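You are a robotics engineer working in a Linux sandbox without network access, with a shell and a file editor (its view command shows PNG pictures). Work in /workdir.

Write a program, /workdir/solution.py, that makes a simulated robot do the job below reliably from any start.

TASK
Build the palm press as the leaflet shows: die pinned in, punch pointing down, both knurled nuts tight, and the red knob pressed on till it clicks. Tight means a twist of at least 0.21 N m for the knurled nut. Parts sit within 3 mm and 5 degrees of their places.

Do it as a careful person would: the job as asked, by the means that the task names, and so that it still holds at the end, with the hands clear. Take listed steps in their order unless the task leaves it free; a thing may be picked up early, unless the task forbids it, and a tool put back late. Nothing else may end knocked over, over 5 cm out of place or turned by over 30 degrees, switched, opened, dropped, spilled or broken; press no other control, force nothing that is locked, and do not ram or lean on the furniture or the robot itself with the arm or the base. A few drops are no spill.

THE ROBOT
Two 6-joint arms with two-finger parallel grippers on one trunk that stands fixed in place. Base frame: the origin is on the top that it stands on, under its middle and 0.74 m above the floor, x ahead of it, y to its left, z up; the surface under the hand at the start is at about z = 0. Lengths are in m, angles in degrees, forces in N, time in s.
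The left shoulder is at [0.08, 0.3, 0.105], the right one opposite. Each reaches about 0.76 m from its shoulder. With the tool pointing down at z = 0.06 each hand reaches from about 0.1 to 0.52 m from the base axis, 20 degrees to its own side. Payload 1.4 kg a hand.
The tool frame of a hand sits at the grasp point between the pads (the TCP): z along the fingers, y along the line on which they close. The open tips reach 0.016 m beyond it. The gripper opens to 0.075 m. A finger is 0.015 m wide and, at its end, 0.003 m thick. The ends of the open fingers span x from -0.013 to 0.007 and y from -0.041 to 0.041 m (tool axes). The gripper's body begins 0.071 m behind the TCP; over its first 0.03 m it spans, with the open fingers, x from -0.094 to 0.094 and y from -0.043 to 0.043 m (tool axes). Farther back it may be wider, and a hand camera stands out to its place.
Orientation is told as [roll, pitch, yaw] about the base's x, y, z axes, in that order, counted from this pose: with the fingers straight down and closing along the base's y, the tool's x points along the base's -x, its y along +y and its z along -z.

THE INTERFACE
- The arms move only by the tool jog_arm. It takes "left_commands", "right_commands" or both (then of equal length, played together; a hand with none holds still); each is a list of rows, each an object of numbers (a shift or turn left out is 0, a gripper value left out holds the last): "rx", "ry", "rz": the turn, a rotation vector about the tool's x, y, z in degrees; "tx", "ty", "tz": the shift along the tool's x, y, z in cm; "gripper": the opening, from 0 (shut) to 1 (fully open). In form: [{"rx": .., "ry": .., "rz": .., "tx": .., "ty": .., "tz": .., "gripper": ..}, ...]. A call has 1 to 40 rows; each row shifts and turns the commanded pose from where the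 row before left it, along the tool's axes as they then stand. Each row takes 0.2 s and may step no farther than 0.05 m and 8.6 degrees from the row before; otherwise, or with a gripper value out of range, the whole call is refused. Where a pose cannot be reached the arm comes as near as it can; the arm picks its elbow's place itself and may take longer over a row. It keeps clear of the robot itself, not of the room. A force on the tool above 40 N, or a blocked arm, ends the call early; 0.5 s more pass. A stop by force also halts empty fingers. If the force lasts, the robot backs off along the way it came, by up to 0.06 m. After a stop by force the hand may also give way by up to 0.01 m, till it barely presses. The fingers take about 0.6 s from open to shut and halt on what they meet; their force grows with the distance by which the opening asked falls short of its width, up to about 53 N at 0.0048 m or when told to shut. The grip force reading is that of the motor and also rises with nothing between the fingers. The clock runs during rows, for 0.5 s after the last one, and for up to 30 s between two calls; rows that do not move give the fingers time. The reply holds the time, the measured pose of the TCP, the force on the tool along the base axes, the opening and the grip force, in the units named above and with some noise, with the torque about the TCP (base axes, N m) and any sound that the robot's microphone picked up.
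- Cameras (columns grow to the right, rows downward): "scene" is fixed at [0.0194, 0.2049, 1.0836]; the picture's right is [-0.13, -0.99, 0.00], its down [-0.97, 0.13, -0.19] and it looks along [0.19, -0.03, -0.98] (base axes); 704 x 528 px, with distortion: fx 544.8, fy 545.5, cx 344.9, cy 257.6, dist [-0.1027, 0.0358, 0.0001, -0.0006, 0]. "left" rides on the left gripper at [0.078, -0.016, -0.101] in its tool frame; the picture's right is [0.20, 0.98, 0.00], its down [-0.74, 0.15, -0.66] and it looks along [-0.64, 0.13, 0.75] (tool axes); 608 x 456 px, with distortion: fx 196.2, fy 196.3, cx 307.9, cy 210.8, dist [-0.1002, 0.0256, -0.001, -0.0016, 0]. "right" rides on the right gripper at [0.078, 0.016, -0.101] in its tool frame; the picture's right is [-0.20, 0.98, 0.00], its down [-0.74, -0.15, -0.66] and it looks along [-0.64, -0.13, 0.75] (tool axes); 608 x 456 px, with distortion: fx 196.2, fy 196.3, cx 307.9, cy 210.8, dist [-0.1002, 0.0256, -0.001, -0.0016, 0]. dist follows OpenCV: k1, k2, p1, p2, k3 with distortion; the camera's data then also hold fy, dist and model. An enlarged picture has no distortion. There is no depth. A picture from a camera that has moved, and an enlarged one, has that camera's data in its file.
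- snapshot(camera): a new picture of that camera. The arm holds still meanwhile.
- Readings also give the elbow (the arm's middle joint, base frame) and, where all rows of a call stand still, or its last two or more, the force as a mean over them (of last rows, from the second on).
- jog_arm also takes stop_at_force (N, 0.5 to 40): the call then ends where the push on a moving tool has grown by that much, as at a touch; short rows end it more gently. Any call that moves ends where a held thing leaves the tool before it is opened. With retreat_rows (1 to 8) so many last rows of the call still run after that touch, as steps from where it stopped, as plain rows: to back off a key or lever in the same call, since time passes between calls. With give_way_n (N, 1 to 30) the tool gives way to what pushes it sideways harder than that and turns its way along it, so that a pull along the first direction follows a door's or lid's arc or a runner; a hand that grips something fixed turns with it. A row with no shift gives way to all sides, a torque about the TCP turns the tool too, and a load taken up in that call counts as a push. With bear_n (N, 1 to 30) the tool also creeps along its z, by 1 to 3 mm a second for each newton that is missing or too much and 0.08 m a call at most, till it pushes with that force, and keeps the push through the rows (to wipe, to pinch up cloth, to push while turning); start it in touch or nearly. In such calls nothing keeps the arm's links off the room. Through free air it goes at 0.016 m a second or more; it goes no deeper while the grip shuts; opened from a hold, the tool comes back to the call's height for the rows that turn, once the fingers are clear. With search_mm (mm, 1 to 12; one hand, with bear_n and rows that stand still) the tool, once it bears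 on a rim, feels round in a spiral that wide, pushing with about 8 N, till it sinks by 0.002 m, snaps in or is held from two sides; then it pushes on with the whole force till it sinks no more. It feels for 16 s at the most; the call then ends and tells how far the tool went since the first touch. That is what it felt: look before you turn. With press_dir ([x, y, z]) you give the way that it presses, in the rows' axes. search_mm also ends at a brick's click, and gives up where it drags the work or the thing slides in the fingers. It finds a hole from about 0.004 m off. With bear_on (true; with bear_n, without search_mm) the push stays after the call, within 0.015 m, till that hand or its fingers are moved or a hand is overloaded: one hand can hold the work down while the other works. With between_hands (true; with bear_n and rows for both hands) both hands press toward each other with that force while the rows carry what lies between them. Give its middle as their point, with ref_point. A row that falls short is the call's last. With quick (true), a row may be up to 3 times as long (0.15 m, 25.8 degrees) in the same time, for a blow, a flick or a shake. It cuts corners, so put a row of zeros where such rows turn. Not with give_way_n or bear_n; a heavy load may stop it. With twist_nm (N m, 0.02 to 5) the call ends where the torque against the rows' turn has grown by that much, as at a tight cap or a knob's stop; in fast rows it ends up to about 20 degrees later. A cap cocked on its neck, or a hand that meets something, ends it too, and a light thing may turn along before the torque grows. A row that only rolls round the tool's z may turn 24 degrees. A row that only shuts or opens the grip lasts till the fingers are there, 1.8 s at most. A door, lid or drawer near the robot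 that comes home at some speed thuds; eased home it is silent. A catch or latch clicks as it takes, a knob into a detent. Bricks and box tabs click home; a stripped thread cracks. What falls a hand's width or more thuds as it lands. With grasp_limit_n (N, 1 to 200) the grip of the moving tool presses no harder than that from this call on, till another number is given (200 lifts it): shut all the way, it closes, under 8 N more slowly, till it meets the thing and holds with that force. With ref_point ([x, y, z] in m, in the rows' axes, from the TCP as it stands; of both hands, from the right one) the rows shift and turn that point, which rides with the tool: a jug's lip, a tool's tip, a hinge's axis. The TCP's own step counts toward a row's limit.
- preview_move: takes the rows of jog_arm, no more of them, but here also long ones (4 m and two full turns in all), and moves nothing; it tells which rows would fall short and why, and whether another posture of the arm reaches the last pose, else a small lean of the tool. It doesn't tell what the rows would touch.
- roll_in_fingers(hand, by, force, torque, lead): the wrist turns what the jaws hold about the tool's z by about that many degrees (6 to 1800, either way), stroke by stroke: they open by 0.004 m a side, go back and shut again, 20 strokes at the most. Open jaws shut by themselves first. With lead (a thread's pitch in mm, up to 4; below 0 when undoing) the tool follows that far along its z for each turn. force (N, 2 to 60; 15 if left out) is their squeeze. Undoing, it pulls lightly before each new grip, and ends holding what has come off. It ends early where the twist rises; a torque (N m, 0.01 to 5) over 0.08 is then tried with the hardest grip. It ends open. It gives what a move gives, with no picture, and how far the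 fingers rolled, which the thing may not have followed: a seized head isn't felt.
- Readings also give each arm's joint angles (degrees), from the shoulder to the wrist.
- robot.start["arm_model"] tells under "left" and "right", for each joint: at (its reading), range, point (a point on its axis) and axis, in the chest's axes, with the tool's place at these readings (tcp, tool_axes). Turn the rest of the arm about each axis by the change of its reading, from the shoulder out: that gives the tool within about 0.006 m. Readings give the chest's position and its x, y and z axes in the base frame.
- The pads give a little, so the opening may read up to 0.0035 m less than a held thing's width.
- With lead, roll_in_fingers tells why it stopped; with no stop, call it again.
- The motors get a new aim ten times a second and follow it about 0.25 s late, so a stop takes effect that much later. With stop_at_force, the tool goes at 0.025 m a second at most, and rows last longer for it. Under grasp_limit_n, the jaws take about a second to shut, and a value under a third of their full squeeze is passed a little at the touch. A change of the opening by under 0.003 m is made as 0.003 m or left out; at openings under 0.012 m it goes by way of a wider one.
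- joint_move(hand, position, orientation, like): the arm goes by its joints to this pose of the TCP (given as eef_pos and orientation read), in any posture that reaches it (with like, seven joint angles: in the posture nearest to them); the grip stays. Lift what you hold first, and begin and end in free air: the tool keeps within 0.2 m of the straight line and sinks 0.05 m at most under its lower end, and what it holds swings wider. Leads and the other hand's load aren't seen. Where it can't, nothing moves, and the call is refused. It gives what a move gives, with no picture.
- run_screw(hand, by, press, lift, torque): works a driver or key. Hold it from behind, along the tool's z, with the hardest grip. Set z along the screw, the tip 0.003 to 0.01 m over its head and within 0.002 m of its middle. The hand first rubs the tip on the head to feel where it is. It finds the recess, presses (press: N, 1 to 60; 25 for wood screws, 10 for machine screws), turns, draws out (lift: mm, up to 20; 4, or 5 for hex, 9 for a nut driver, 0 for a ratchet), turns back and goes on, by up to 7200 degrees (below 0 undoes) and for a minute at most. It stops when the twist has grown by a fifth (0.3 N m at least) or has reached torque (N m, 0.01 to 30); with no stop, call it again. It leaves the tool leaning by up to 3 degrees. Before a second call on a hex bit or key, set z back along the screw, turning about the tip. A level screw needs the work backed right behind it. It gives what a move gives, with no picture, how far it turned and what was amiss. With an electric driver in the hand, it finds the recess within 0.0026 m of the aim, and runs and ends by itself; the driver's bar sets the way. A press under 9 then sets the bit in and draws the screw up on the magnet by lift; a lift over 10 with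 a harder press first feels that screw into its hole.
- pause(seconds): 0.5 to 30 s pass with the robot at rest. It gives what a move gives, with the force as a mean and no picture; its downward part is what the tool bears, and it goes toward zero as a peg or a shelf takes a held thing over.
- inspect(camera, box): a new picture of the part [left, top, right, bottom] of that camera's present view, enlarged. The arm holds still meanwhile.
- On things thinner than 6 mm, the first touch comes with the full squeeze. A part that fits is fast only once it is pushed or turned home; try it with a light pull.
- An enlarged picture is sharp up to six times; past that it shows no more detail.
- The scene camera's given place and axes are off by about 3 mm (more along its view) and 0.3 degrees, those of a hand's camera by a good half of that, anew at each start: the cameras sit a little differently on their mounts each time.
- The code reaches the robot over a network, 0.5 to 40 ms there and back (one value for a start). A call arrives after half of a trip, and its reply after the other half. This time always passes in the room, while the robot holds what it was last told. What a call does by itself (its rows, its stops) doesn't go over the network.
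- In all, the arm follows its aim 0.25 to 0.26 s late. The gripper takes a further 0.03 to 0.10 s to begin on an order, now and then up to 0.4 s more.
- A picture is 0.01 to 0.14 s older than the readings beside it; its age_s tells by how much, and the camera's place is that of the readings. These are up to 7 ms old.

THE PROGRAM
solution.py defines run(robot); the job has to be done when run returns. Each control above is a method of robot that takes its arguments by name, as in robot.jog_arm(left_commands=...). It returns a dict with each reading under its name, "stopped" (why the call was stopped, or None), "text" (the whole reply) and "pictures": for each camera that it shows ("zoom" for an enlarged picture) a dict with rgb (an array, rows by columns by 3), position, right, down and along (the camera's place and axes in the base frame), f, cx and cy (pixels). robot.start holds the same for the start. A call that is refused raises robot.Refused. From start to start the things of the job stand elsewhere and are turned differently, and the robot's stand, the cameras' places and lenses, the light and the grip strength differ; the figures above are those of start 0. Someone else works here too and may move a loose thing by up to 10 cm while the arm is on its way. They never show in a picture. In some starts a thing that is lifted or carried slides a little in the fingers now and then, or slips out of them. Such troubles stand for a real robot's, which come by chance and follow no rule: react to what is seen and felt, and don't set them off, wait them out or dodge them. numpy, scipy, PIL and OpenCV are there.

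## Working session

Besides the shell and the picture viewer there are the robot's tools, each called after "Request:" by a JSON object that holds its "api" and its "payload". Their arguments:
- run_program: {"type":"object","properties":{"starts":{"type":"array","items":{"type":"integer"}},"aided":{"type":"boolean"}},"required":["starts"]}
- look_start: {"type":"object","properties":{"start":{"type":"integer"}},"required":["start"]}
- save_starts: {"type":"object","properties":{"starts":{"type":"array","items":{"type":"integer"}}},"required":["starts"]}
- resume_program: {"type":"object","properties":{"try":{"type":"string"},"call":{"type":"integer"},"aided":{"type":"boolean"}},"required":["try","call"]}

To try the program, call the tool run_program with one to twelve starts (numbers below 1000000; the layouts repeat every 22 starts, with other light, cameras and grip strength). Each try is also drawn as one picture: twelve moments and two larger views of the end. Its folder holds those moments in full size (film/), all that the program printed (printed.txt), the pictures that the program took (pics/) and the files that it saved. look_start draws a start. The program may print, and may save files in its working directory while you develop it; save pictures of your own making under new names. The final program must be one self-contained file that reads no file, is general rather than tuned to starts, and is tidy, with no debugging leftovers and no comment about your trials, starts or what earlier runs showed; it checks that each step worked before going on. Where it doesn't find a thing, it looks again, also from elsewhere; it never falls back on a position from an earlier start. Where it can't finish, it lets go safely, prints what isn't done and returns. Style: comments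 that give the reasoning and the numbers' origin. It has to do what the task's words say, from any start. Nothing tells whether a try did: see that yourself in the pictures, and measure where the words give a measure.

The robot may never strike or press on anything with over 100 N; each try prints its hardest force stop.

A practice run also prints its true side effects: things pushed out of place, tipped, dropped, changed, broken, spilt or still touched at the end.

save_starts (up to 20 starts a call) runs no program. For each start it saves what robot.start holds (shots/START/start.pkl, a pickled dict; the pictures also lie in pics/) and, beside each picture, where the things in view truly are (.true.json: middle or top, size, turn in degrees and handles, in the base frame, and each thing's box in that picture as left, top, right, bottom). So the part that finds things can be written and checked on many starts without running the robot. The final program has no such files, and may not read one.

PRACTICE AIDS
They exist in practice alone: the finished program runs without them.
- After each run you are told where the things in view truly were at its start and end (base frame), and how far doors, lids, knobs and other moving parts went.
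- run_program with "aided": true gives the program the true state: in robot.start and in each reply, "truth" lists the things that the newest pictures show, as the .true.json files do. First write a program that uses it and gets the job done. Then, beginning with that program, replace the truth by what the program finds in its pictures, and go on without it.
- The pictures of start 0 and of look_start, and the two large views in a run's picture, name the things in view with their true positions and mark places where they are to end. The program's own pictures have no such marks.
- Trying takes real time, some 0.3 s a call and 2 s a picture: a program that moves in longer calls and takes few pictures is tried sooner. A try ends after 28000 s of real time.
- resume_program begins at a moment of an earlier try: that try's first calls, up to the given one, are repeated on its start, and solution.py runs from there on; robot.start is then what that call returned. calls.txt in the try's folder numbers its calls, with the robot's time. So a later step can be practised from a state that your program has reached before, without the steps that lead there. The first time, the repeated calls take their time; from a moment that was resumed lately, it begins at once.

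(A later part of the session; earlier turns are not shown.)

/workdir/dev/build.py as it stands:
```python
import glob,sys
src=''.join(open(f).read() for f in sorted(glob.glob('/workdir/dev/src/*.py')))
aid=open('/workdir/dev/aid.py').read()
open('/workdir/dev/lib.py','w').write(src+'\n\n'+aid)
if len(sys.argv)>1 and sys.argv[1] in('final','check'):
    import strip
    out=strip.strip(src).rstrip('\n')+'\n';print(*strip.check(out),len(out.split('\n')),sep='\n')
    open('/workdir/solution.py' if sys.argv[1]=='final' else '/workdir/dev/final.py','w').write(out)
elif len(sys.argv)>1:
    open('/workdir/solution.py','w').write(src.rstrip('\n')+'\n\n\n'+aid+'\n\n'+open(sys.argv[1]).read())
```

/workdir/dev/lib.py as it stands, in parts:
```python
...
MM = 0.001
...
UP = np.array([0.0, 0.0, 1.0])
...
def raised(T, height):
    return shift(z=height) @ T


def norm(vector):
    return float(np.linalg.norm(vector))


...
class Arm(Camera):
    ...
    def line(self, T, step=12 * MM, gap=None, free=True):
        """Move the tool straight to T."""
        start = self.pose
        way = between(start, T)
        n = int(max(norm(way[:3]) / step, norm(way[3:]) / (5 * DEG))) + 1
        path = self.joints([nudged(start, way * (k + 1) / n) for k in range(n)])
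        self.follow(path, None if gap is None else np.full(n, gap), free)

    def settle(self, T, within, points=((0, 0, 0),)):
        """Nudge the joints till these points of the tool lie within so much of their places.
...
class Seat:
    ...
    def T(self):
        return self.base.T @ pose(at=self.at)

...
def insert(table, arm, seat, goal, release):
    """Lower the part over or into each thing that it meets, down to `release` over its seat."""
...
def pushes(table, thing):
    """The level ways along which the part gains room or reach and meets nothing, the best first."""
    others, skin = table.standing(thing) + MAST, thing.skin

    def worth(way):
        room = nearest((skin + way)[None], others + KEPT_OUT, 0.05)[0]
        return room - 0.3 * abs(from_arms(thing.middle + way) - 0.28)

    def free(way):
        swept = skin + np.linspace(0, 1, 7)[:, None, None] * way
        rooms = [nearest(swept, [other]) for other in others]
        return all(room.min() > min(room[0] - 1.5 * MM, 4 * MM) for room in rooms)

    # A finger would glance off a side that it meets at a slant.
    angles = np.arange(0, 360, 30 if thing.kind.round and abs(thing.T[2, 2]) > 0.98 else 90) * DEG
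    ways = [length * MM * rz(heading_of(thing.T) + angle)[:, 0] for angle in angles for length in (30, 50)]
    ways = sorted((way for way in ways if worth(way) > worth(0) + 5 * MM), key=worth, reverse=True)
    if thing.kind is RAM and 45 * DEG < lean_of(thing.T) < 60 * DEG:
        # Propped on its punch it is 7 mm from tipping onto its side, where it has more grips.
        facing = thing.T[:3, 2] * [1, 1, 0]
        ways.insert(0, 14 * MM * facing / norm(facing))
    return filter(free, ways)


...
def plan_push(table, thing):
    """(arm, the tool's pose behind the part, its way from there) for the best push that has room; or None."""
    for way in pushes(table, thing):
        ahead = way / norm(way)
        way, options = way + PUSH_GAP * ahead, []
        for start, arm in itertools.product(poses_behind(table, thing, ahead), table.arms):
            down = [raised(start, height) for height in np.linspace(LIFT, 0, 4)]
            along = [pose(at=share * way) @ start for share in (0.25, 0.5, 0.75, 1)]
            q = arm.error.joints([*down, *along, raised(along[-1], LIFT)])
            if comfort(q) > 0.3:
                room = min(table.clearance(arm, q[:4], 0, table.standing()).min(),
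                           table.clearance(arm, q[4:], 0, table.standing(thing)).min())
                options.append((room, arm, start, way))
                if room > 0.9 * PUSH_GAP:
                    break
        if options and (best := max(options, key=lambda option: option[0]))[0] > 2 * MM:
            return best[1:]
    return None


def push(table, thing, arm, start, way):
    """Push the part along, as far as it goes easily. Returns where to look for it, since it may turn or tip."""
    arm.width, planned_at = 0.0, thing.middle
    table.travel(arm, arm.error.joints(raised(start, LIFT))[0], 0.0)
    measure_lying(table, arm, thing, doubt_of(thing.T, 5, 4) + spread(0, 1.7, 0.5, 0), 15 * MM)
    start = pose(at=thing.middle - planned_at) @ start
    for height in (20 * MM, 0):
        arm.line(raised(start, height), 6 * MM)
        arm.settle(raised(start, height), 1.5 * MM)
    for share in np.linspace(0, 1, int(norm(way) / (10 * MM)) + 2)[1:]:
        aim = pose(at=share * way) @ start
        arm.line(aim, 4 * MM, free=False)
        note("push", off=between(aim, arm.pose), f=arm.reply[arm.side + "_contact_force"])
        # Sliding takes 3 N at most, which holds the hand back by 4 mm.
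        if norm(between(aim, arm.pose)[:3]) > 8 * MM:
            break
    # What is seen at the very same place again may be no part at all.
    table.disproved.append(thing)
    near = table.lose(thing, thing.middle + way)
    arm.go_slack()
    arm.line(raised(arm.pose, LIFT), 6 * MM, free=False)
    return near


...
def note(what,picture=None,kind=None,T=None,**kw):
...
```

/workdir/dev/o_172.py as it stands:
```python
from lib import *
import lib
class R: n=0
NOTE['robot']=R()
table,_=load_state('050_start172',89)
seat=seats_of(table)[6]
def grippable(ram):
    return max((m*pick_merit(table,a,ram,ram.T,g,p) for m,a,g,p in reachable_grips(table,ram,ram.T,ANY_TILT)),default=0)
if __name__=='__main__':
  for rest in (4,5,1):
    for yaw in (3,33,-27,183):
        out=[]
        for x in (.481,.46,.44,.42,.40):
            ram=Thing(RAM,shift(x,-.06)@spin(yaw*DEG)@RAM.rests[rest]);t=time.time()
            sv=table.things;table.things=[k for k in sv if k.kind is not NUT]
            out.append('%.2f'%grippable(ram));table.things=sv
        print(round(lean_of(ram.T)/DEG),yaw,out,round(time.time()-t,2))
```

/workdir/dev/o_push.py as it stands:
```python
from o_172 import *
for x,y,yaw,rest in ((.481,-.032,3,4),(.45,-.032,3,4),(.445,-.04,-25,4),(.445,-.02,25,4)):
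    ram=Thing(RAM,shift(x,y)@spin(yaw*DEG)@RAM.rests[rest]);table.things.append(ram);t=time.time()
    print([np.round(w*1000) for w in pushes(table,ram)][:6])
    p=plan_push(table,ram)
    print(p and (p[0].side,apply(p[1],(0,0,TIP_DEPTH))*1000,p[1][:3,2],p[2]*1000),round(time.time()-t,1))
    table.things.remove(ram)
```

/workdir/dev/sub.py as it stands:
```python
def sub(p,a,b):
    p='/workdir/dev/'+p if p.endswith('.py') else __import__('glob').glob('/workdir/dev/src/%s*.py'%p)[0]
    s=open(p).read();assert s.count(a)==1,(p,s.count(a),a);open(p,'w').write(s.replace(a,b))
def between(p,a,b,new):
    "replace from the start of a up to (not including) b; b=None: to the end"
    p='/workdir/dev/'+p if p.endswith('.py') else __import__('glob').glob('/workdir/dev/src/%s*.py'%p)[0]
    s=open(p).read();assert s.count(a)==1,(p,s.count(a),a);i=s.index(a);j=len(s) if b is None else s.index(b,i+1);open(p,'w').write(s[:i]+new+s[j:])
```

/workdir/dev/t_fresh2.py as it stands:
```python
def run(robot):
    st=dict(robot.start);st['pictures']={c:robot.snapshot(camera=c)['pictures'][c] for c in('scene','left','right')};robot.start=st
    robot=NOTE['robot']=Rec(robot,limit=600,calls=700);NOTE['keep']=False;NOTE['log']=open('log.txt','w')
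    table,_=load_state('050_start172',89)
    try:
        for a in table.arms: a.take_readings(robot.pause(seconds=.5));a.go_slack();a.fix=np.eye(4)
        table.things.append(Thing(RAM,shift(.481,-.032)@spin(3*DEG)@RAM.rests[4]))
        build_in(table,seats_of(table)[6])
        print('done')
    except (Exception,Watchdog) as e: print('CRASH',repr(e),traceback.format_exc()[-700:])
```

```bash
cd /workdir/runs/051_start172; grep -E "push|=====|TROUBLE|lying" log.txt | cut -c1-210 | head -50; grep -E "ram plate" log.txt | grep -E "\(1\.[0-9]+, 'ram" | cut -c1-170 | head -40; cd ../../dev; sed -n '/^def lacking/,/^def look_over/p' src/55_finding.py | head -50; sed -n '215,222p' src/55_finding.py
```

```text
93 =====plan ram plate merit=0.00 at=[481.   -32.    14.63] lean=53 how=None
93 =====push  way=[-33.95  -1.78   0.  ] side=left at=[498.65   1.44  31.73] z=[ 213.01 -331.33 -919.16]
97 lying#1 ram plate merit=0.60 ag=0.83 moved=[ 0.93  1.52  0.52 -0.55  0.1   0.45] at=[481.94 -30.25  15.12]
100 push  off=[ 2.52  0.16 -7.33  0.1   0.09 -0.22] f=[6.3, -3.8, 2.2]
101 push  off=[ 2.89 -0.82 -1.32 -0.25 -0.28  0.02] f=[6.9, -4.2, 0.7]
102 push  off=[ 0.71 -0.51  2.4  -0.21 -0.39 -0.26] f=[6.1, -3.2, 1.0]
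103 push  off=[ 2.21 -0.92  3.45 -0.67 -0.93  0.15] f=[7.4, -4.2, 1.5]
111 guess#5 push rod n=1 best=[(0.52, 'push rod')] at=[ 482.17 -276.68   42.5 ]
132 guess#26 push rod n=1 best=[(0.55, 'push rod')] at=[ 484.27 -371.81   42.5 ]
139 guess#33 push rod n=1 best=[(0.59, 'push rod')] at=[ 472.13 -259.31   42.5 ]
140 guess#34 push rod n=1 best=[(0.74, 'push rod')] at=[337.76 202.99  42.5 ]
141 guess#35 push rod n=1 best=[(0.66, 'push rod')] at=[330.78 161.01  42.5 ]
151 guess#45 push rod n=1 best=[(0.64, 'push rod')] at=[340.58 178.    42.5 ]
166 guess#61 push rod n=1 best=[(0.53, 'push rod')] at=[315.93 211.78  42.5 ]
167 guess#62 push rod n=1 best=[(0.55, 'push rod')] at=[332.08 173.97  42.5 ]
180 guess#73 push rod n=1 best=[(0.59, 'push rod')] at=[ 182.06 -157.3    42.5 ]
180 =====plan ram plate merit=0.00 at=[462.25 -33.93  12.7 ] lean=55 how=None
180 =====push  way=[-33.02  -8.12   0.  ] side=left at=[497.09 -43.72  22.12] z=[ 136.92 -556.99 -819.15]
184 lying#74 ram plate merit=0.42 ag=0.57 moved=[  8.08 -13.27   2.33   0.67  -1.17  -0.66] at=[470.15 -47.51  15.39]
191 push  off=[ 3.55  1.34 -5.53 -0.08 -0.14  0.2 ] f=[8.3, -4.9, 0.7]
192 push  off=[ 2.39 -0.68 -2.43 -0.02 -0.74 -0.11] f=[5.4, -3.2, 0.5]
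193 push  off=[ 3.45 -0.75  0.2  -0.23 -0.88  0.04] f=[7.0, -3.5, 1.2]
194 push  off=[ 2.08 -2.42  1.42 -0.59 -0.65  0.02] f=[7.5, -4.3, 1.3]
203 guess#79 push rod n=1 best=[(0.52, 'push rod')] at=[ 481.73 -283.32   42.5 ]
203 =====plan ram plate merit=0.00 at=[457.62 -29.83  11.45] lean=49 how=None
203 =====push  way=[17.98  0.87  0.  ] side=right at=[433.46 -58.03  21.  ] z=[    0.     0. -1000.]
205 lying#80 ram plate merit=0.60 ag=0.87 moved=[-5.14 -1.99  3.84 -2.19  4.72 -2.09] at=[453.48 -31.9   14.05]
211 push  off=[-0.73  0.84  0.05  0.12 -0.24 -0.12] f=[-6.5, -2.4, -1.0]
212 push  off=[-2.05 -0.48  0.67 -0.22  0.56 -0.  ] f=[-5.7, -2.4, 0.4]
220 guess#84 push rod n=1 best=[(0.45, 'push rod')] at=[ 538.64 -188.95   42.5 ]
221 =====plan ram plate merit=0.00 at=[459.34 -32.45  13.45] lean=53 how=None
221 =====push  way=[17.86  2.25  0.  ] side=right at=[437.41 -62.42  21.  ] z=[    0.     0. -1000.]
225 lying#87 ram plate merit=0.62 ag=0.90 moved=[-1.55  2.66  0.56 -0.21 -0.24  0.29] at=[457.74 -29.67  14.07]
231 push  off=[ 0.28  0.96 -0.05  0.4  -0.6  -0.13] f=[-0.3, 0.7, -0.1]
232 push  off=[-3.46 -0.2   0.72 -0.28  0.64  0.51] f=[-6.8, -2.7, -1.0]
240 guess#91 push rod n=1 best=[(0.76, 'push rod')] at=[379.09 267.8   42.5 ]
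241 guess#92 push rod n=1 best=[(0.63, 'push rod')] at=[186.84  91.39  42.5 ]
260 guess#113 push rod n=1 best=[(0.7, 'push rod')] at=[337.04 201.54  42.5 ]
260 =====plan ram plate merit=0.00 at=[464.58 -29.28  13.73] lean=51 how=None
260 =====push  way=[-33.39  -6.43   0.  ] side=left at=[494.47 -41.67  30.86] z=[ 108.55 -563.21 -819.15]
264 lying#114 ram plate merit=0.48 ag=0.86 moved=[-1.74 -4.05  2.61 -1.01  2.45 -0.68] at=[463.37 -33.3   15.66]
270 push  off=[ 0.42  1.18 -0.03  0.08  0.04 -0.31] f=[7.2, -3.2, 1.4]
271 push  off=[ 2.64 -0.49  1.93 -0.37 -0.45  0.07] f=[7.1, -3.5, 0.6]
272 push  off=[ 3.43 -1.08  4.07 -0.51 -1.07  0.36] f=[7.4, -4.3, 1.3]
273 push  off=[ 5.13 -2.36  3.34 -0.86 -1.12  0.27] f=[3.3, -1.8, -0.3]
283 guess#120 push rod n=1 best=[(0.36, 'push rod')] at=[ 508.85 -246.66   42.5 ]
283 =====plan ram plate merit=0.00 at=[451.68 -31.18  13.78] lean=53 how=None
283 =====push  way=[17.97  1.08  0.  ] side=right at=[426.35 -59.75  21.  ] z=[    0.     0. -1000.]
285 lying#121 ram plate merit=0.66 ag=0.85 moved=[-0.35 -1.03  0.55  0.98  0.1   0.73] at=[451.35 -32.22  14.31]
290 push  off=[ 0.54  0.25  2.55  0.44 -0.56 -0.28] f=[-6.5, -3.6, -2.4]
97 guess#2 ram plate n=13 best=[(1.43, 'ram plate'), (1.42, 'ram plate'), (1.42, 'ram plate')] at=[481.94 -30.25  15.12]
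110 guess#4 ram plate n=135 best=[(1.64, 'ram plate'), (1.61, 'ram plate'), (1.09, 'ram plate')] at=[472.4  -13.32  16.  ]
112 guess#7 ram plate n=135 best=[(1.56, 'ram plate')] at=[469.35 -28.88  16.  ]
118 guess#11 ram plate n=135 best=[(1.43, 'ram plate'), (0.97, 'ram plate')] at=[463.98 -20.02  16.  ]
123 guess#17 ram plate n=135 best=[(1.52, 'ram plate'), (1.48, 'ram plate'), (0.93, 'ram plate')] at=[468.12  33.82  16.  ]
137 guess#31 ram plate n=135 best=[(1.25, 'ram plate')] at=[474.83 -52.08  16.  ]
142 guess#37 ram plate n=135 best=[(1.28, 'ram plate'), (0.94, 'ram plate')] at=[471.31 -55.62  16.  ]
148 guess#41 ram plate n=135 best=[(1.34, 'ram plate'), (1.11, 'ram plate'), (0.98, 'ram plate')] at=[478.3  -81.92  16.  ]
152 guess#47 ram plate n=135 best=[(1.29, 'ram plate'), (1.11, 'ram plate'), (0.93, 'ram plate')] at=[475.54 -83.95  16.  ]
177 guess#68 ram plate n=135 best=[(1.13, 'ram plate'), (1.13, 'ram plate'), (1.11, 'ram plate')] at=[ 619.31 -146.21   16.  ]
178 guess#70 ram plate n=135 best=[(1.62, 'ram plate'), (1.4, 'ram plate'), (0.9, 'ram plate')] at=[460.86 -36.17  16.  ]
184 guess#75 ram plate n=13 best=[(1.29, 'ram plate'), (1.29, 'ram plate'), (0.92, 'ram plate')] at=[470.15 -47.51  15.39]
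201 guess#77 ram plate n=135 best=[(1.64, 'ram plate'), (0.83, 'ram plate')] at=[453.07 -25.91  16.  ]
205 guess#81 ram plate n=13 best=[(1.51, 'ram plate'), (1.5, 'ram plate'), (1.43, 'ram plate')] at=[453.48 -31.9   14.05]
221 guess#86 ram plate n=135 best=[(1.54, 'ram plate'), (0.85, 'ram plate'), (0.8, 'ram plate')] at=[468.06 -38.19  16.  ]
225 guess#88 ram plate n=13 best=[(1.54, 'ram plate'), (1.54, 'ram plate'), (1.44, 'ram plate')] at=[457.74 -29.67  14.07]
239 guess#90 ram plate n=135 best=[(1.51, 'ram plate'), (1.44, 'ram plate'), (1.01, 'ram plate')] at=[457.58 -45.25  16.  ]
244 guess#98 ram plate n=60 best=[(1.49, 'ram plate'), (1.42, 'ram plate'), (1.01, 'ram plate')] at=[491.09 -47.75  16.  ]
249 guess#100 ram plate n=135 best=[(1.17, 'ram plate'), (1.15, 'ram plate'), (0.88, 'ram plate')] at=[470.72 -70.    16.  ]
254 guess#106 ram plate n=135 best=[(1.13, 'ram plate')] at=[469.28 -64.14  16.  ]
256 guess#110 ram plate n=80 best=[(1.14, 'ram plate'), (1.09, 'ram plate'), (1.04, 'ram plate')] at=[481.26 162.45  16.  ]
259 guess#112 ram plate n=135 best=[(1.73, 'ram plate'), (1.62, 'ram plate'), (0.96, 'ram plate')] at=[461.9  -21.44  16.  ]
264 guess#115 ram plate n=13 best=[(1.37, 'ram plate'), (1.37, 'ram plate'), (1.17, 'ram plate')] at=[463.37 -33.3   15.66]
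280 guess#117 ram plate n=135 best=[(1.8, 'ram plate'), (1.76, 'ram plate'), (1.55, 'ram plate')] at=[448.44 -29.93  16.  ]
285 guess#122 ram plate n=13 best=[(1.27, 'ram plate'), (1.27, 'ram plate'), (1.12, 'ram plate')] at=[451.35 -32.22  14.31]
322 guess#141 ram plate n=135 best=[(1.58, 'ram plate'), (0.85, 'ram plate'), (0.8, 'ram plate')] at=[451.26 -24.03  16.  ]
325 guess#144 ram plate n=13 best=[(1.54, 'ram plate'), (1.54, 'ram plate'), (1.46, 'ram plate')] at=[457.06 -33.08  14.18]
334 guess#146 ram plate n=135 best=[(1.73, 'ram plate'), (1.73, 'ram plate'), (1.33, 'ram plate')] at=[454.45 -27.72  16.  ]
341 guess#153 ram plate n=13 best=[(1.55, 'ram plate'), (1.55, 'ram plate'), (1.44, 'ram plate')] at=[457.5  -30.93  14.23]
364 guess#165 ram plate n=135 best=[(1.51, 'ram plate'), (1.41, 'ram plate'), (0.99, 'ram plate')] at=[457.12 -48.77  16.  ]
369 guess#173 ram plate n=135 best=[(1.01, 'ram plate'), (0.64, 'ram plate'), (0.56, 'ram plate')] at=[494.08 180.73  16.  ]
370 guess#175 ram plate n=66 best=[(1.51, 'ram plate'), (1.42, 'ram plate'), (0.98, 'ram plate')] at=[491.28 -51.59  16.  ]
371 guess#177 ram plate n=66 best=[(1.51, 'ram plate'), (1.43, 'ram plate'), (0.98, 'ram plate')] at=[491.28 -51.59  16.  ]
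381 guess#181 ram plate n=135 best=[(1.01, 'ram plate'), (0.78, 'ram plate')] at=[467.99 -21.75  16.  ]
383 guess#184 ram plate n=135 best=[(1.41, 'ram plate'), (0.94, 'ram plate'), (0.85, 'ram plate')] at=[468.94 -28.16  16.  ]
395 guess#196 ram plate n=135 best=[(1.48, 'ram plate'), (1.48, 'ram plate'), (1.43, 'ram plate')] at=[467.21 -28.97  16.  ]
397 guess#199 ram plate n=135 best=[(1.49, 'ram plate'), (0.85, 'ram plate'), (0.84, 'ram plate')] at=[473.49 -50.1   16.  ]
400 guess#203 ram plate n=13 best=[(1.42, 'ram plate'), (1.42, 'ram plate'), (1.39, 'ram plate')] at=[461.81 -30.91  14.52]
417 guess#205 ram plate n=135 best=[(1.6, 'ram plate'), (1.51, 'ram plate')] at=[437.7  -25.46  16.  ]
423 guess#211 ram plate n=13 best=[(1.18, 'ram plate'), (1.17, 'ram plate'), (0.65, 'ram plate')] at=[441.05 -30.94  14.37]
def lacking(table, kinds):
    """Those of the kinds of which not every one has been seen for sure."""
    return [kind for kind in kinds if sum(thing.score > SURE for thing in table.best(kind)) < kind.count]


def lookouts(table):
    """Postures with the hand about 0.2 m high and bent down as far as it goes, swung as far as the mast."""
    for arm, swing, (shoulder, elbow), roll in itertools.product(
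            table.arms, range(-105, 91, 15), ((-25, 106), (10, 70)), (-100, -50, 0, 50, 100)):
        yield arm, np.array([swing, shoulder, elbow, 84, 90, roll]) * DEG


def well_seen(table, arm, q, spots):
    """Which spots of the table the hand's camera sees steeply and near enough from joint angles q."""
    view = among_things(table, arm, arm.view(arm.error.tool(q)[0]))
    rays = spots - view.eye
    near = np.linalg.norm(rays[:, :2], axis=1) < 1.5 * view.eye[2]
    near[near] = view.shows(spots[near], 25) & view.shows(spots[near] + 30 * MM * UP, 25)
    return near


def look_over(table, kinds, centre=(0.25, 0), radius=1.0):
            else:
                left &= ~patch
            if found and 0.6 < found.score < SURE:
                unsure.append(np.r_[found.middle[:2], table.floor(found.middle) + 12 * MM])
    for block in table.best(BLOCK) if ROD in lacking(table, kinds) else ():
        find_rod(table, camera, block)
    return unsure
```

```bash
cd /workdir/dev; python3 - <<'E'
from sub import *
sub('75','''        # Propped on its punch it is 7 mm from tipping onto its side, where it has more grips.
        facing = thing.T[:3, 2] * [1, 1, 0]
        ways.insert(0, 14 * MM * facing / norm(facing))
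''','''        # Propped on its punch it is 8 mm from tipping onto its side, where it has more grips. Its edge
        # rises as it tips, so the finger has to rise too, or its friction holds the edge down.
        ways.insert(0, 18 * MM * thing.T[:3, 2] + 4 * MM * UP)
''')
sub('75','The level ways along which','The ways along which')
sub('75','''        ahead = way / norm(way)
        way, options''','''        ahead = way * [1, 1, 0] / norm(way[:2])
        way, options''')
sub('75','''    for height in (20 * MM, 0):
        arm.line(raised(start, height), 6 * MM)
        arm.settle(raised(start, height), 1.5 * MM)
''','''    arm.line(raised(start, 20 * MM), 6 * MM)
    arm.settle(raised(start, 20 * MM), 1.5 * MM)
    arm.line(start, 4 * MM, free=False)
    note("behind", off=between(start, arm.pose), f=arm.reply[arm.side + "_contact_force"])
''')
sub('75','''    # What is seen at the very same place again may be no part at all.
    table.disproved.append(thing)
''','')
E
sed -i 's/limit=600/limit=480/' t_fresh2.py; python3 build.py check; python3 o_push.py; python3 build.py t_fresh2.py
```

```text
hides: unused eye
2847
[array([-30.,  -2.,   0.]), array([-50.,  -3.,   0.]), array([  3., -50.,   0.])]
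('left', array([502.06,  -3.86,  17.02]), array([ 0.21, -0.33, -0.92]), array([-33.95,  -1.78,   0.  ])) 4.2
[array([14.,  1., 15.])]
('right', array([424.45, -60.38,   5.  ]), array([ 0.,  0., -1.]), array([18.35,  0.96, 14.83])) 2.4
[array([13., -6., 15.]), array([-21., -45.,   0.]), array([-13., -27.,   0.])]
('right', array([410.48, -53.69,   7.39]), array([ 0.14,  0.31, -0.94]), array([16.65, -7.77, 14.83])) 3.1
[array([13.,  6., 15.]), array([-21.,  45.,   0.]), array([-13.,  27.,   0.]), array([-27., -13.,   0.])]
('right', array([431.94, -55.88,   5.  ]), array([ 0.,  0., -1.]), array([16.65,  7.77, 14.83])) 2.9
```

Request:
{"api": "resume_program", "payload": {"try": "048_start172", "call": 389}}

```text
start 172: the program ran to its end; ended at 1002 s after 277 calls; force stops 0; side effects: none; picture: runs/052_start172/film.png
truly, at the start (base frame, m): brass die middle [0.383, 0.084, 0.01], turned -178.0 degrees; red die pin middle [0.154, -0.232, 0.018], turned 84.0 degrees; ram plate middle [0.461, -0.028, 0.019], turned 105.0 degrees; green crosshead middle [0.349, -0.196, 0.006], turned 86.0 degrees; push rod middle [0.141, -0.039, 0.049], turned -109.0 degrees; brass collar middle [0.148, 0.236, 0.01], turned 136.0 degrees; yellow press spring middle [0.375, 0.158, 0.02], turned -39.0 degrees; white spacer middle [0.208, -0.343, 0.014], turned -72.0 degrees; brass collar middle [0.308, 0.507, 0.01], turned 177.0 degrees; yellow press spring middle [0.43, 0.399, 0.02], turned -92.0 degrees; white spacer middle [0.113, -0.126, 0.014], turned 3.0 degrees; red palm knob middle [0.452, -0.208, 0.015], turned -131.0 degrees; knurled nut middle [0.39, -0.065, 0.009], turned 155.0 degrees; knurled nut middle [0.533, -0.221, 0.009], turned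 175.0 degrees; wooden rest middle [0.405, 0.29, 0.012], turned -90.0 degrees; press base middle [0.285, 0.08, 0.074], turned -90.0 degrees
truly, at the end (base frame, m): brass die middle [0.28, 0.08, 0.034], turned -90.0 degrees; red die pin middle [0.259, 0.079, 0.031], turned -80.0 degrees; ram plate middle [0.298, 0.08, 0.087], turned -90.0 degrees; green crosshead middle [0.349, -0.196, 0.006], turned 86.0 degrees; push rod middle [0.141, -0.039, 0.049], turned -109.0 degrees; brass collar middle [0.297, 0.022, 0.034], turned -43.0 degrees; yellow press spring middle [0.297, 0.022, 0.064], turned -52.0 degrees; white spacer middle [0.208, -0.343, 0.014], turned -72.0 degrees; brass collar middle [0.297, 0.138, 0.034], turned 107.0 degrees; yellow press spring middle [0.297, 0.138, 0.064], turned -137.0 degrees; white spacer middle [0.113, -0.126, 0.014], turned 3.0 degrees; red palm knob middle [0.452, -0.208, 0.015], turned -131.0 degrees; knurled nut middle [0.39, -0.065, 0.009], turned 155.0 degrees; knurled nut middle [0.533, -0.221, 0.009], turned 175.0 degrees; press base middle [0.285, 0.08, 0.074], turned -90.0 degrees; pin block middle [0.15, -0.014, 0.011], turned -109.0 degrees
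Trouble with the ram plate: the ram plate is pushed 6 mm aside.
Trouble with the ram plate: the ram plate is held up 59 mm over its place.
done
```

```bash
cd /workdir/runs/052_start172; grep -v -E "guess|lookout| base#" log.txt | cut -c1-190 | head -120
```

```text
93 =====plan ram plate merit=0.00 at=[481.   -32.    14.63] lean=53 how=None
93 =====push  way=[-33.95  -1.78   0.  ] side=left at=[498.65   1.44  31.73] z=[ 213.01 -331.33 -919.16]
97 lying#1 ram plate merit=0.60 ag=0.82 moved=[ 0.79  1.7   0.36 -0.57  0.04  0.46] at=[481.79 -30.07  14.97]
101 behind  off=[-0.9  -1.32  0.17 -0.04 -0.09 -0.25] f=[3.3, -2.3, 2.1]
102 push  off=[ 2.12  0.66 -3.43  0.12  0.28 -0.07] f=[7.2, -4.1, 1.2]
103 push  off=[ 1.07  0.66  0.27 -0.06 -0.2  -0.12] f=[7.7, -4.4, 1.0]
104 push  off=[ 2.59 -0.3   2.34 -0.24 -0.77 -0.14] f=[6.1, -4.1, 0.8]
105 push  off=[ 3.04 -2.14  3.28 -0.45 -1.05  0.26] f=[6.3, -3.1, 1.3]
140 =====plan ram plate merit=0.00 at=[469.88 -28.72  13.29] lean=50 how=None
140 =====push  way=[-32.98  -8.25   0.  ] side=left at=[500.4  -39.47  30.41] z=[ 139.1  -556.45 -819.15]
144 lying#40 ram plate merit=0.42 ag=0.89 moved=[-3.26 -5.27  3.22 -0.94  3.18 -0.24] at=[467.28 -33.86  15.64]
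148 behind  off=[-2.21  1.24  0.87  0.16  0.26 -0.05] f=[5.3, -3.0, 1.1]
149 push  off=[ 1.2  -0.45 -0.64 -0.09  0.2  -0.14] f=[7.5, -3.4, -0.2]
150 push  off=[ 1.97 -0.19  2.74 -0.27 -0.69  0.02] f=[7.8, -4.2, 1.8]
151 push  off=[ 4.62  0.45  3.86 -0.63 -1.18  0.21] f=[7.8, -4.0, 0.9]
152 push  off=[ 3.2  -2.71  3.56 -0.51 -0.72  0.25] f=[6.7, -3.3, 1.2]
161 =====plan ram plate merit=0.00 at=[458.59 -31.48  12.22] lean=46 how=None
161 =====push  way=[16.86  1.55 16.53] side=right at=[435.67 -60.7   21.  ] z=[    0.     0. -1000.]
163 lying#46 ram plate merit=0.60 ag=0.90 moved=[-5.57 -2.6   3.92 -3.48  7.18 -2.72] at=[454.62 -34.02  14.26]
168 behind  off=[ 0.69  1.33  6.54  0.25 -0.72  0.09] f=[0.8, -0.2, 1.7]
169 push  off=[ 0.75  0.66  0.18  0.2  -0.31 -0.11] f=[-6.4, -2.3, -2.1]
170 push  off=[-1.1  -0.21 -1.14 -0.16  0.27  0.21] f=[-5.4, -1.9, -1.2]
171 push  off=[ 0.42  0.4   1.1  -0.01 -0.11  0.1 ] f=[-5.6, -1.6, -1.7]
197 =====plan ram plate merit=0.00 at=[463.09 -33.57  15.32] lean=90 how=None
197 =====relay ram plate merit=783.38 at=[463.09 -33.57  15.32] lean=90 how=('left', 2, 40, 5, 40, 125, 90)
201 lying#68 ram plate merit=0.37 ag=0.79 moved=[ 1.01  0.76  0.92 -0.46 -0.92 -1.46] at=[464.14 -33.29  16.53]
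203 lying#70 ram plate merit=0.31 ag=0.67 moved=[ 1.72  2.41  0.42  0.35 -0.25  0.09] at=[465.85 -30.86  17.04]
214 shut  gap=17.5mm force=34.60 aim=[ 1.69 -1.22  3.29 -0.17 -0.22  0.12] pulled=[-0.39 -0.31 -0.11 -0.01  0.   -0.2 ]
215 held#71 ram plate ag=0.87 moved=[-0.08 -0.15  1.27  0.36  1.86  1.12] grip=[-7.34  0.22 22.07]
219 lower  aim=7.5mm off=[-0.03 -0.01 -0.5   0.11  0.4  -0.1 ] force=[-0.6, -0.6, -0.3] push=1.4mm
220 lower  aim=4.0mm off=[-0.21  0.8  -0.12  0.15 -0.02  0.06] force=[1.3, 0.3, -0.6] push=1.3mm
221 lower  aim=0.9mm off=[ 0.2  -0.25  1.01  0.15 -0.03 -0.24] force=[-0.7, -0.5, 0.1] push=1.5mm
222 lower  aim=-1.1mm off=[ 0.22  0.52  2.47  0.19 -0.08 -0.11] force=[-0.3, 0.2, 2.5] push=4.1mm
225 =====plan ram plate merit=451.97 at=[280.25 480.54  16.03] lean=90 how=('left', 3, -37, 125, 53, 1, 0)
227 lying#72 ram plate merit=0.76 ag=0.79 moved=[ 2.04 -0.72  2.07 -0.46 -0.17  0.06] at=[282.27 479.81  17.95]
229 lying#74 ram plate merit=0.80 ag=0.77 moved=[ 0.86 -0.88 -0.26 -0.03  0.08 -0.31] at=[283.22 478.98  17.7 ]
237 shut  gap=19.2mm force=56.10 aim=[ 0.06  0.13  1.12 -0.2  -0.05  0.12] pulled=[-0.19  0.1   0.19 -0.    0.    0.1 ]
238 held#75 ram plate ag=0.86 moved=[-0.75 -1.13  1.29 -5.17 -3.35 -0.18] grip=[16.09  1.21 25.59]
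239 seating  merit=600.30 release=0.00
244 held#76 ram plate ag=0.78 moved=[ 2.09  0.21 -0.49 -0.03  0.32 -0.27] grip=[15.37  1.4  27.73]
249 lower  aim=68.0mm off=[-0.2  -1.8   4.44 -0.56 -0.19 -0.18] force=[-0.3, -3.0, -0.7] push=3.4mm
250 held#80 ram plate ag=0.85 moved=[ 1.57 -0.17  0.01 -0.01 -0.11  0.16] grip=[14.58  1.21 29.04]
262 start  off=[-0.72 -0.   -1.21  0.32  0.01 -0.1 ]
263 lower  aim=61.3mm off=[ 0.57  0.44  0.58  0.08 -0.1   0.05] force=[-1.5, -4.0, -0.7] push=-0.0mm
264 lower  aim=58.0mm off=[-0.26 -0.17  1.97  0.13 -0.1  -0.16] force=[-0.2, -3.6, 2.3] push=1.9mm
265 lower  aim=58.0mm off=[ 0.72  0.32  2.18 -0.1  -0.32 -0.02] force=[-1.6, -2.9, 1.8] push=2.9mm
266 lower  aim=58.0mm off=[ 0.42  0.21  1.74 -0.2  -0.22 -0.09] force=[-0.6, -0.3, 2.0] push=3.7mm
267 lower  aim=47.0mm off=[ 5.76 -1.97  4.82 -0.6  -1.82  0.55] force=[1.4, 0.5, 1.6] push=7.1mm
267 TROUBLE  why=the ram plate is pushed 6 mm aside
274 follow#84 press base ag=0.89 moved=[-1.04  0.41 -0.34 -0.02  0.01  0.15]
274 seating  merit=598.81 release=0.00
278 held#85 ram plate ag=0.85 moved=[ 1.13  0.52 -2.01  0.25  0.79 -0.03] grip=[15.58  1.63 31.28]
283 lower  aim=68.0mm off=[ 0.28 -0.06  0.6  -0.09 -0.24 -0.06] force=[0.7, -2.7, 0.0] push=0.1mm
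284 held#89 ram plate ag=0.85 moved=[-1.32 -0.06 -0.    0.01  0.05 -0.31] grip=[16.23  1.58 30.15]
291 start  off=[ 0.07  0.33  0.25  0.14 -0.06 -0.03]
292 lower  aim=62.8mm off=[ 0.16 -0.    0.97  0.   -0.06 -0.09] force=[-0.6, -2.6, 0.1] push=-0.0mm
293 lower  aim=59.7mm off=[ 0.09  0.04  0.79 -0.22  0.01  0.19] force=[-0.9, -2.9, 2.1] push=0.3mm
294 lower  aim=58.0mm off=[ 0.05 -0.59  2.18 -0.2  -0.19  0.07] force=[-0.3, -0.1, 1.8] push=2.3mm
295 lower  aim=58.0mm off=[ 1.92 -0.1   1.97  0.01 -0.58  0.08] force=[-1.0, -1.5, 2.5] push=3.8mm
296 lower  aim=58.5mm off=[ 1.74 -0.69  1.67 -0.   -0.58 -0.13] force=[0.6, 1.9, -2.7] push=2.9mm
297 lower  aim=58.0mm off=[ 0.94 -0.26  1.93 -0.14 -0.39  0.14] force=[1.8, 2.9, -2.5] push=3.7mm
298 lower  aim=58.4mm off=[ 0.84 -0.25  1.4  -0.14 -0.4   0.14] force=[0.0, 0.0, 1.2] push=4.6mm
299 lower  aim=58.3mm off=[ 0.9   0.08  1.17  0.07 -0.27 -0.02] force=[0.6, 0.3, -0.4] push=5.2mm
300 lower  aim=47.0mm off=[ 3.74 -3.15 12.12 -0.44 -1.56 -0.17] force=[-0.6, -0.3, 5.9] push=14.5mm
300 TROUBLE  why=the ram plate is held up 59 mm over its place
307 follow#93 press base ag=0.87 moved=[-0.97  0.35 -0.43 -0.03 -0.03  0.1 ]
307 seating  merit=598.03 release=0.00
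313 lower  aim=7.1mm off=[ 0.97  1.03  1.7   0.28  0.05 -0.1 ] force=[-1.9, 0.5, 0.8] push=2.7mm
314 lower  aim=5.8mm off=[-0.61 -0.49 -0.73 -0.17  0.01  0.01] force=[-0.6, 0.6, 0.0] push=1.4mm
315 lower  aim=2.1mm off=[ 0.8   0.05  0.35  0.1  -0.22 -0.13] force=[-0.9, -0.7, 1.0] push=1.0mm
316 lower  aim=-0.5mm off=[ 0.41  1.3   0.89  0.07 -0.13  0.07] force=[-0.1, -1.4, -0.1] push=2.2mm
317 lower  aim=-2.7mm off=[ 1.95  2.1   2.75  0.53 -0.5  -0.  ] force=[-1.5, 0.0, 1.6] push=2.9mm
318 lower  aim=-2.9mm off=[ 2.04  2.35  2.9   0.75 -0.46 -0.17] force=[-0.3, -0.1, 1.0] push=6.0mm
321 =====plan ram plate merit=814.50 at=[281.89 482.1   19.  ] lean=1 how=('left', 0, 10, 115, 10, -89, 0)
323 lying#94 ram plate merit=0.73 ag=0.92 moved=[-4.76 -4.28  0.3  -0.27  0.07  0.21] at=[277.15 477.91  19.3 ]
325 lying#96 ram plate merit=0.63 ag=0.92 moved=[-0.69  0.95  0.18 -0.04 -0.04  0.22] at=[276.45 478.87  19.48]
329 shut  gap=31.5mm force=55.10 aim=[ 0.24 -0.32  0.31 -0.05 -0.15 -0.07] pulled=[-0.45 -0.01 -2.15  0.08  0.59  0.09]
330 held#97 ram plate ag=0.90 moved=[ 0.73 -0.59  0.18  0.17 -0.54 -0.15] grip=[ 0.97 -0.22  8.93]
331 seating  merit=867.54 release=0.00
334 held#98 ram plate ag=0.90 moved=[-0.05 -0.09 -3.48 -0.51  0.05 -0.01] grip=[ 1.64 -0.29 12.35]
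338 lower  aim=68.0mm off=[-0.93  0.51 -0.29 -0.11  0.23 -0.1 ] force=[3.7, -3.3, 1.1] push=-0.7mm
339 held#101 ram plate ag=0.91 moved=[ 0.02 -0.14 -0.19 -0.09  0.05  0.02] grip=[ 1.57 -0.25 12.55]
342 start  off=[ 0.32  0.07  0.19 -0.09 -0.17  0.04]
343 lower  aim=62.7mm off=[-0.43 -0.03 -0.2   0.04  0.12  0.3 ] force=[2.2, -1.8, 0.5] push=0.0mm
344 lower  aim=58.5mm off=[-0.4  -0.07 -1.    0.13  0.12  0.09] force=[2.1, -2.2, -0.4] push=-0.0mm
345 lower  aim=47.0mm off=[-0.07  0.09 -0.32  0.12  0.12  0.09] force=[2.1, -3.2, 1.2] push=-0.4mm
346 held#103 ram plate ag=0.93 moved=[ 0.01 -0.04 -0.   -0.05 -0.02 -0.02] grip=[ 1.54 -0.25 12.56]
350 start  off=[ 0.1   0.05 -0.11  0.04 -0.02 -0.27]
351 lower  aim=41.4mm off=[-0.18  0.02  0.78 -0.05 -0.02 -0.17] force=[1.4, -2.9, 1.0] push=0.5mm
352 lower  aim=38.2mm off=[ 0.16 -0.45  0.51 -0.03 -0.02  0.13] force=[2.7, -2.3, -0.2] push=1.0mm
353 lower  aim=37.0mm off=[-0.51 -0.01 -1.71  0.17 -0.03  0.02] force=[2.7, -2.4, 0.3] push=-0.3mm
354 lower  aim=20.3mm off=[-0.13  0.59  1.03  0.17  0.07  0.11] force=[3.4, -3.5, -0.6] push=0.3mm
355 lower  aim=6.3mm off=[-0.02  0.02 -0.89 -0.04 -0.12  0.04] force=[2.2, -3.7, 0.0] push=-0.1mm
356 lower  aim=0.00 off=[ 0.85 -0.4   1.18 -0.25 -0.21 -0.03] force=[0.8, -1.0, 0.1] push=-0.0mm
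356 down  by=1.2mm
363 after#110 ram plate ag=0.91 off=[ 0.76 -0.67 -1.11  0.01 -0.39 -0.01] shown=0.89
```

View /workdir/runs/052_start172/film.png

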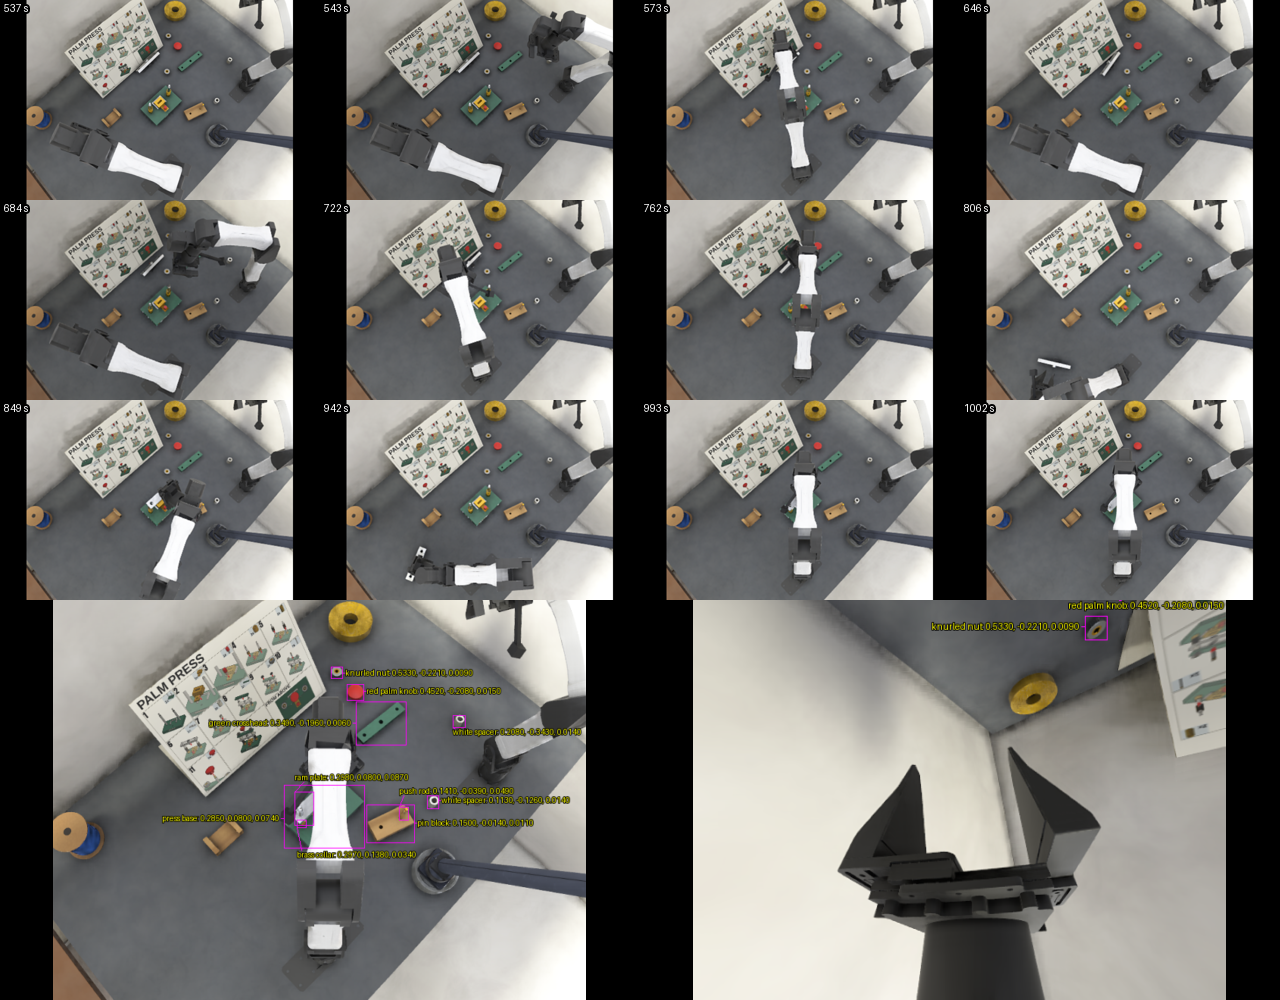

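```bash
cd /workdir/dev; python3 build.py final; cp -r src src_053; cp ../solution.py final_053.txt; wc -l ../solution.py; diff final_048.txt final_053.txt
```

```text
hides: unused eye
2847
2846 ../solution.py
2342a2343,2434
> # ---------------------------------------------------------------- pushing a part that no grip fits
> 
> PUSH_GAP = 4 * MM       # the shut fingers come down this far behind the part
> 
> 
> def pushes(table, thing):
>     """The ways along which the part gains room or reach and meets nothing, the best first."""
>     others, skin = table.standing(thing) + MAST, thing.skin
> 
>     def worth(way):
>         room = nearest((skin + way)[None], others + KEPT_OUT, 0.05)[0]
>         return room - 0.3 * abs(from_arms(thing.middle + way) - 0.28)
> 
>     def free(way):
>         swept = skin + np.linspace(0, 1, 7)[:, None, None] * way
>         rooms = [nearest(swept, [other]) for other in others]
>         return all(room.min() > min(room[0] - 1.5 * MM, 4 * MM) for room in rooms)
> 
>     # A finger would glance off a side that it meets at a slant.
>     angles = np.arange(0, 360, 30 if thing.kind.round and abs(thing.T[2, 2]) > 0.98 else 90) * DEG
>     ways = [length * MM * rz(heading_of(thing.T) + angle)[:, 0] for angle in angles for length in (30, 50)]
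>     ways = sorted((way for way in ways if worth(way) > worth(0) + 5 * MM), key=worth, reverse=True)
>     if thing.kind is RAM and 45 * DEG < lean_of(thing.T) < 60 * DEG:
>         # Propped on its punch it is 8 mm from tipping onto its side, where it has more grips. Its edge
>         # rises as it tips, so the finger has to rise too, or its friction holds the edge down.
>         ways.insert(0, 18 * MM * thing.T[:3, 2] + 4 * MM * UP)
>     return filter(free, ways)
> 
> 
> def poses_behind(table, thing, ahead):
>     """Tool poses from which the flat back of a shut finger pushes the part in this direction."""
>     fingers, across = np.vstack(list(FINGER_SKIN.values())), np.cross(UP, ahead)
>     floor = table.floor(thing.middle)
>     heights = floor + 5 * MM, max(floor + 5 * MM, thing.middle[2])
>     asides = [0]
>     if thing.kind is RAM:
>         # Its socket and punch are in the way at the middle, so the end with less room is pushed first.
>         ends = thing.middle - 20 * MM * ahead + np.outer((75 * MM, -75 * MM), across)
>         asides = [*np.array([27, -27])[np.argsort(nearest(ends[:, None], table.standing(thing), 0.1))] * MM, 0]
>     for aside, lean, tilt, sense, height in itertools.product(
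>             asides, (0, 12, -12, 24), (0, 20, -20, 35, -35), (1, -1), heights):
>         heading = np.arctan2(*(sense * across)[1::-1])
>         rot = turn(across * lean * DEG) @ hand((0, 0, 0), heading, tilt * DEG)[:3, :3]
>         tip = np.r_[(thing.middle + aside * across)[:2], height + 7 * MM * abs(np.sin(tilt * DEG))]
>         tools = np.array([pose(rot, tip - back * ahead - TIP_DEPTH * rot[:, 2])
>                           for back in np.arange(0, thing.kind.radius + 30 * MM, 1.5 * MM)])
>         rooms = nearest(carried(tools, fingers), [thing], 2 * PUSH_GAP)
>         if rooms.min() < 0 and rooms[-1] > PUSH_GAP:
>             yield tools[np.flatnonzero(rooms <= PUSH_GAP)[-1] + 1]
> 
> 
> def plan_push(table, thing):
>     """(arm, the tool's pose behind the part, its way from there) for the best push that has room; or None."""
>     for way in pushes(table, thing):
>         ahead = way * [1, 1, 0] / norm(way[:2])
>         way, options = way + PUSH_GAP * ahead, []
>         for start, arm in itertools.product(poses_behind(table, thing, ahead), table.arms):
>             down = [raised(start, height) for height in np.linspace(LIFT, 0, 4)]
>             along = [pose(at=share * way) @ start for share in (0.25, 0.5, 0.75, 1)]
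>             q = arm.error.joints([*down, *along, raised(along[-1], LIFT)])
>             if comfort(q) > 0.3:
>                 room = min(table.clearance(arm, q[:4], 0, table.standing()).min(),
>                            table.clearance(arm, q[4:], 0, table.standing(thing)).min())
>                 options.append((room, arm, start, way))
>                 if room > 0.9 * PUSH_GAP:
>                     break
>         if options and (best := max(options, key=lambda option: option[0]))[0] > 2 * MM:
>             return best[1:]
>     return None
> 
> 
> def push(table, thing, arm, start, way):
>     """Push the part along, as far as it goes easily. Returns where to look for it, since it may turn or tip."""
>     arm.width, planned_at = 0.0, thing.middle
>     table.travel(arm, arm.error.joints(raised(start, LIFT))[0], 0.0)
>     measure_lying(table, arm, thing, doubt_of(thing.T, 5, 4) + spread(0, 1.7, 0.5, 0), 15 * MM)
>     start = pose(at=thing.middle - planned_at) @ start
>     arm.line(raised(start, 20 * MM), 6 * MM)
>     arm.settle(raised(start, 20 * MM), 1.5 * MM)
>     arm.line(start, 4 * MM, free=False)
>     for share in np.linspace(0, 1, int(norm(way) / (10 * MM)) + 2)[1:]:
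>         aim = pose(at=share * way) @ start
>         arm.line(aim, 4 * MM, free=False)
>         # Sliding takes 3 N at most, which holds the hand back by 4 mm.
>         if norm(between(aim, arm.pose)[:3]) > 8 * MM:
>             break
>     near = table.lose(thing, thing.middle + way)
>     arm.go_slack()
>     arm.line(raised(arm.pose, LIFT), 6 * MM, free=False)
>     return near
> 
> 
2608c2700
<     """Take a part for this seat; one that no grip brings there is first set down another way.
---
>     """Take a part for this seat; one that no grip brings there is first set down another way, or pushed.
2624c2716,2722
<         if not relay.merit:
---
>         if relay.merit:
>             take(table, relay, other)
>             seat.relays.append(apply(relay.goal, seat.kind.middle))
>             near = set_down(table, relay.arm, relay.goal)
>         elif way_out := plan_push(table, thing):
>             near = push(table, thing, *way_out)
>         else:
2626,2628d2723
<         take(table, relay, other)
<         seat.relays.append(apply(relay.goal, seat.kind.middle))
<         near = set_down(table, relay.arm, relay.goal)
```

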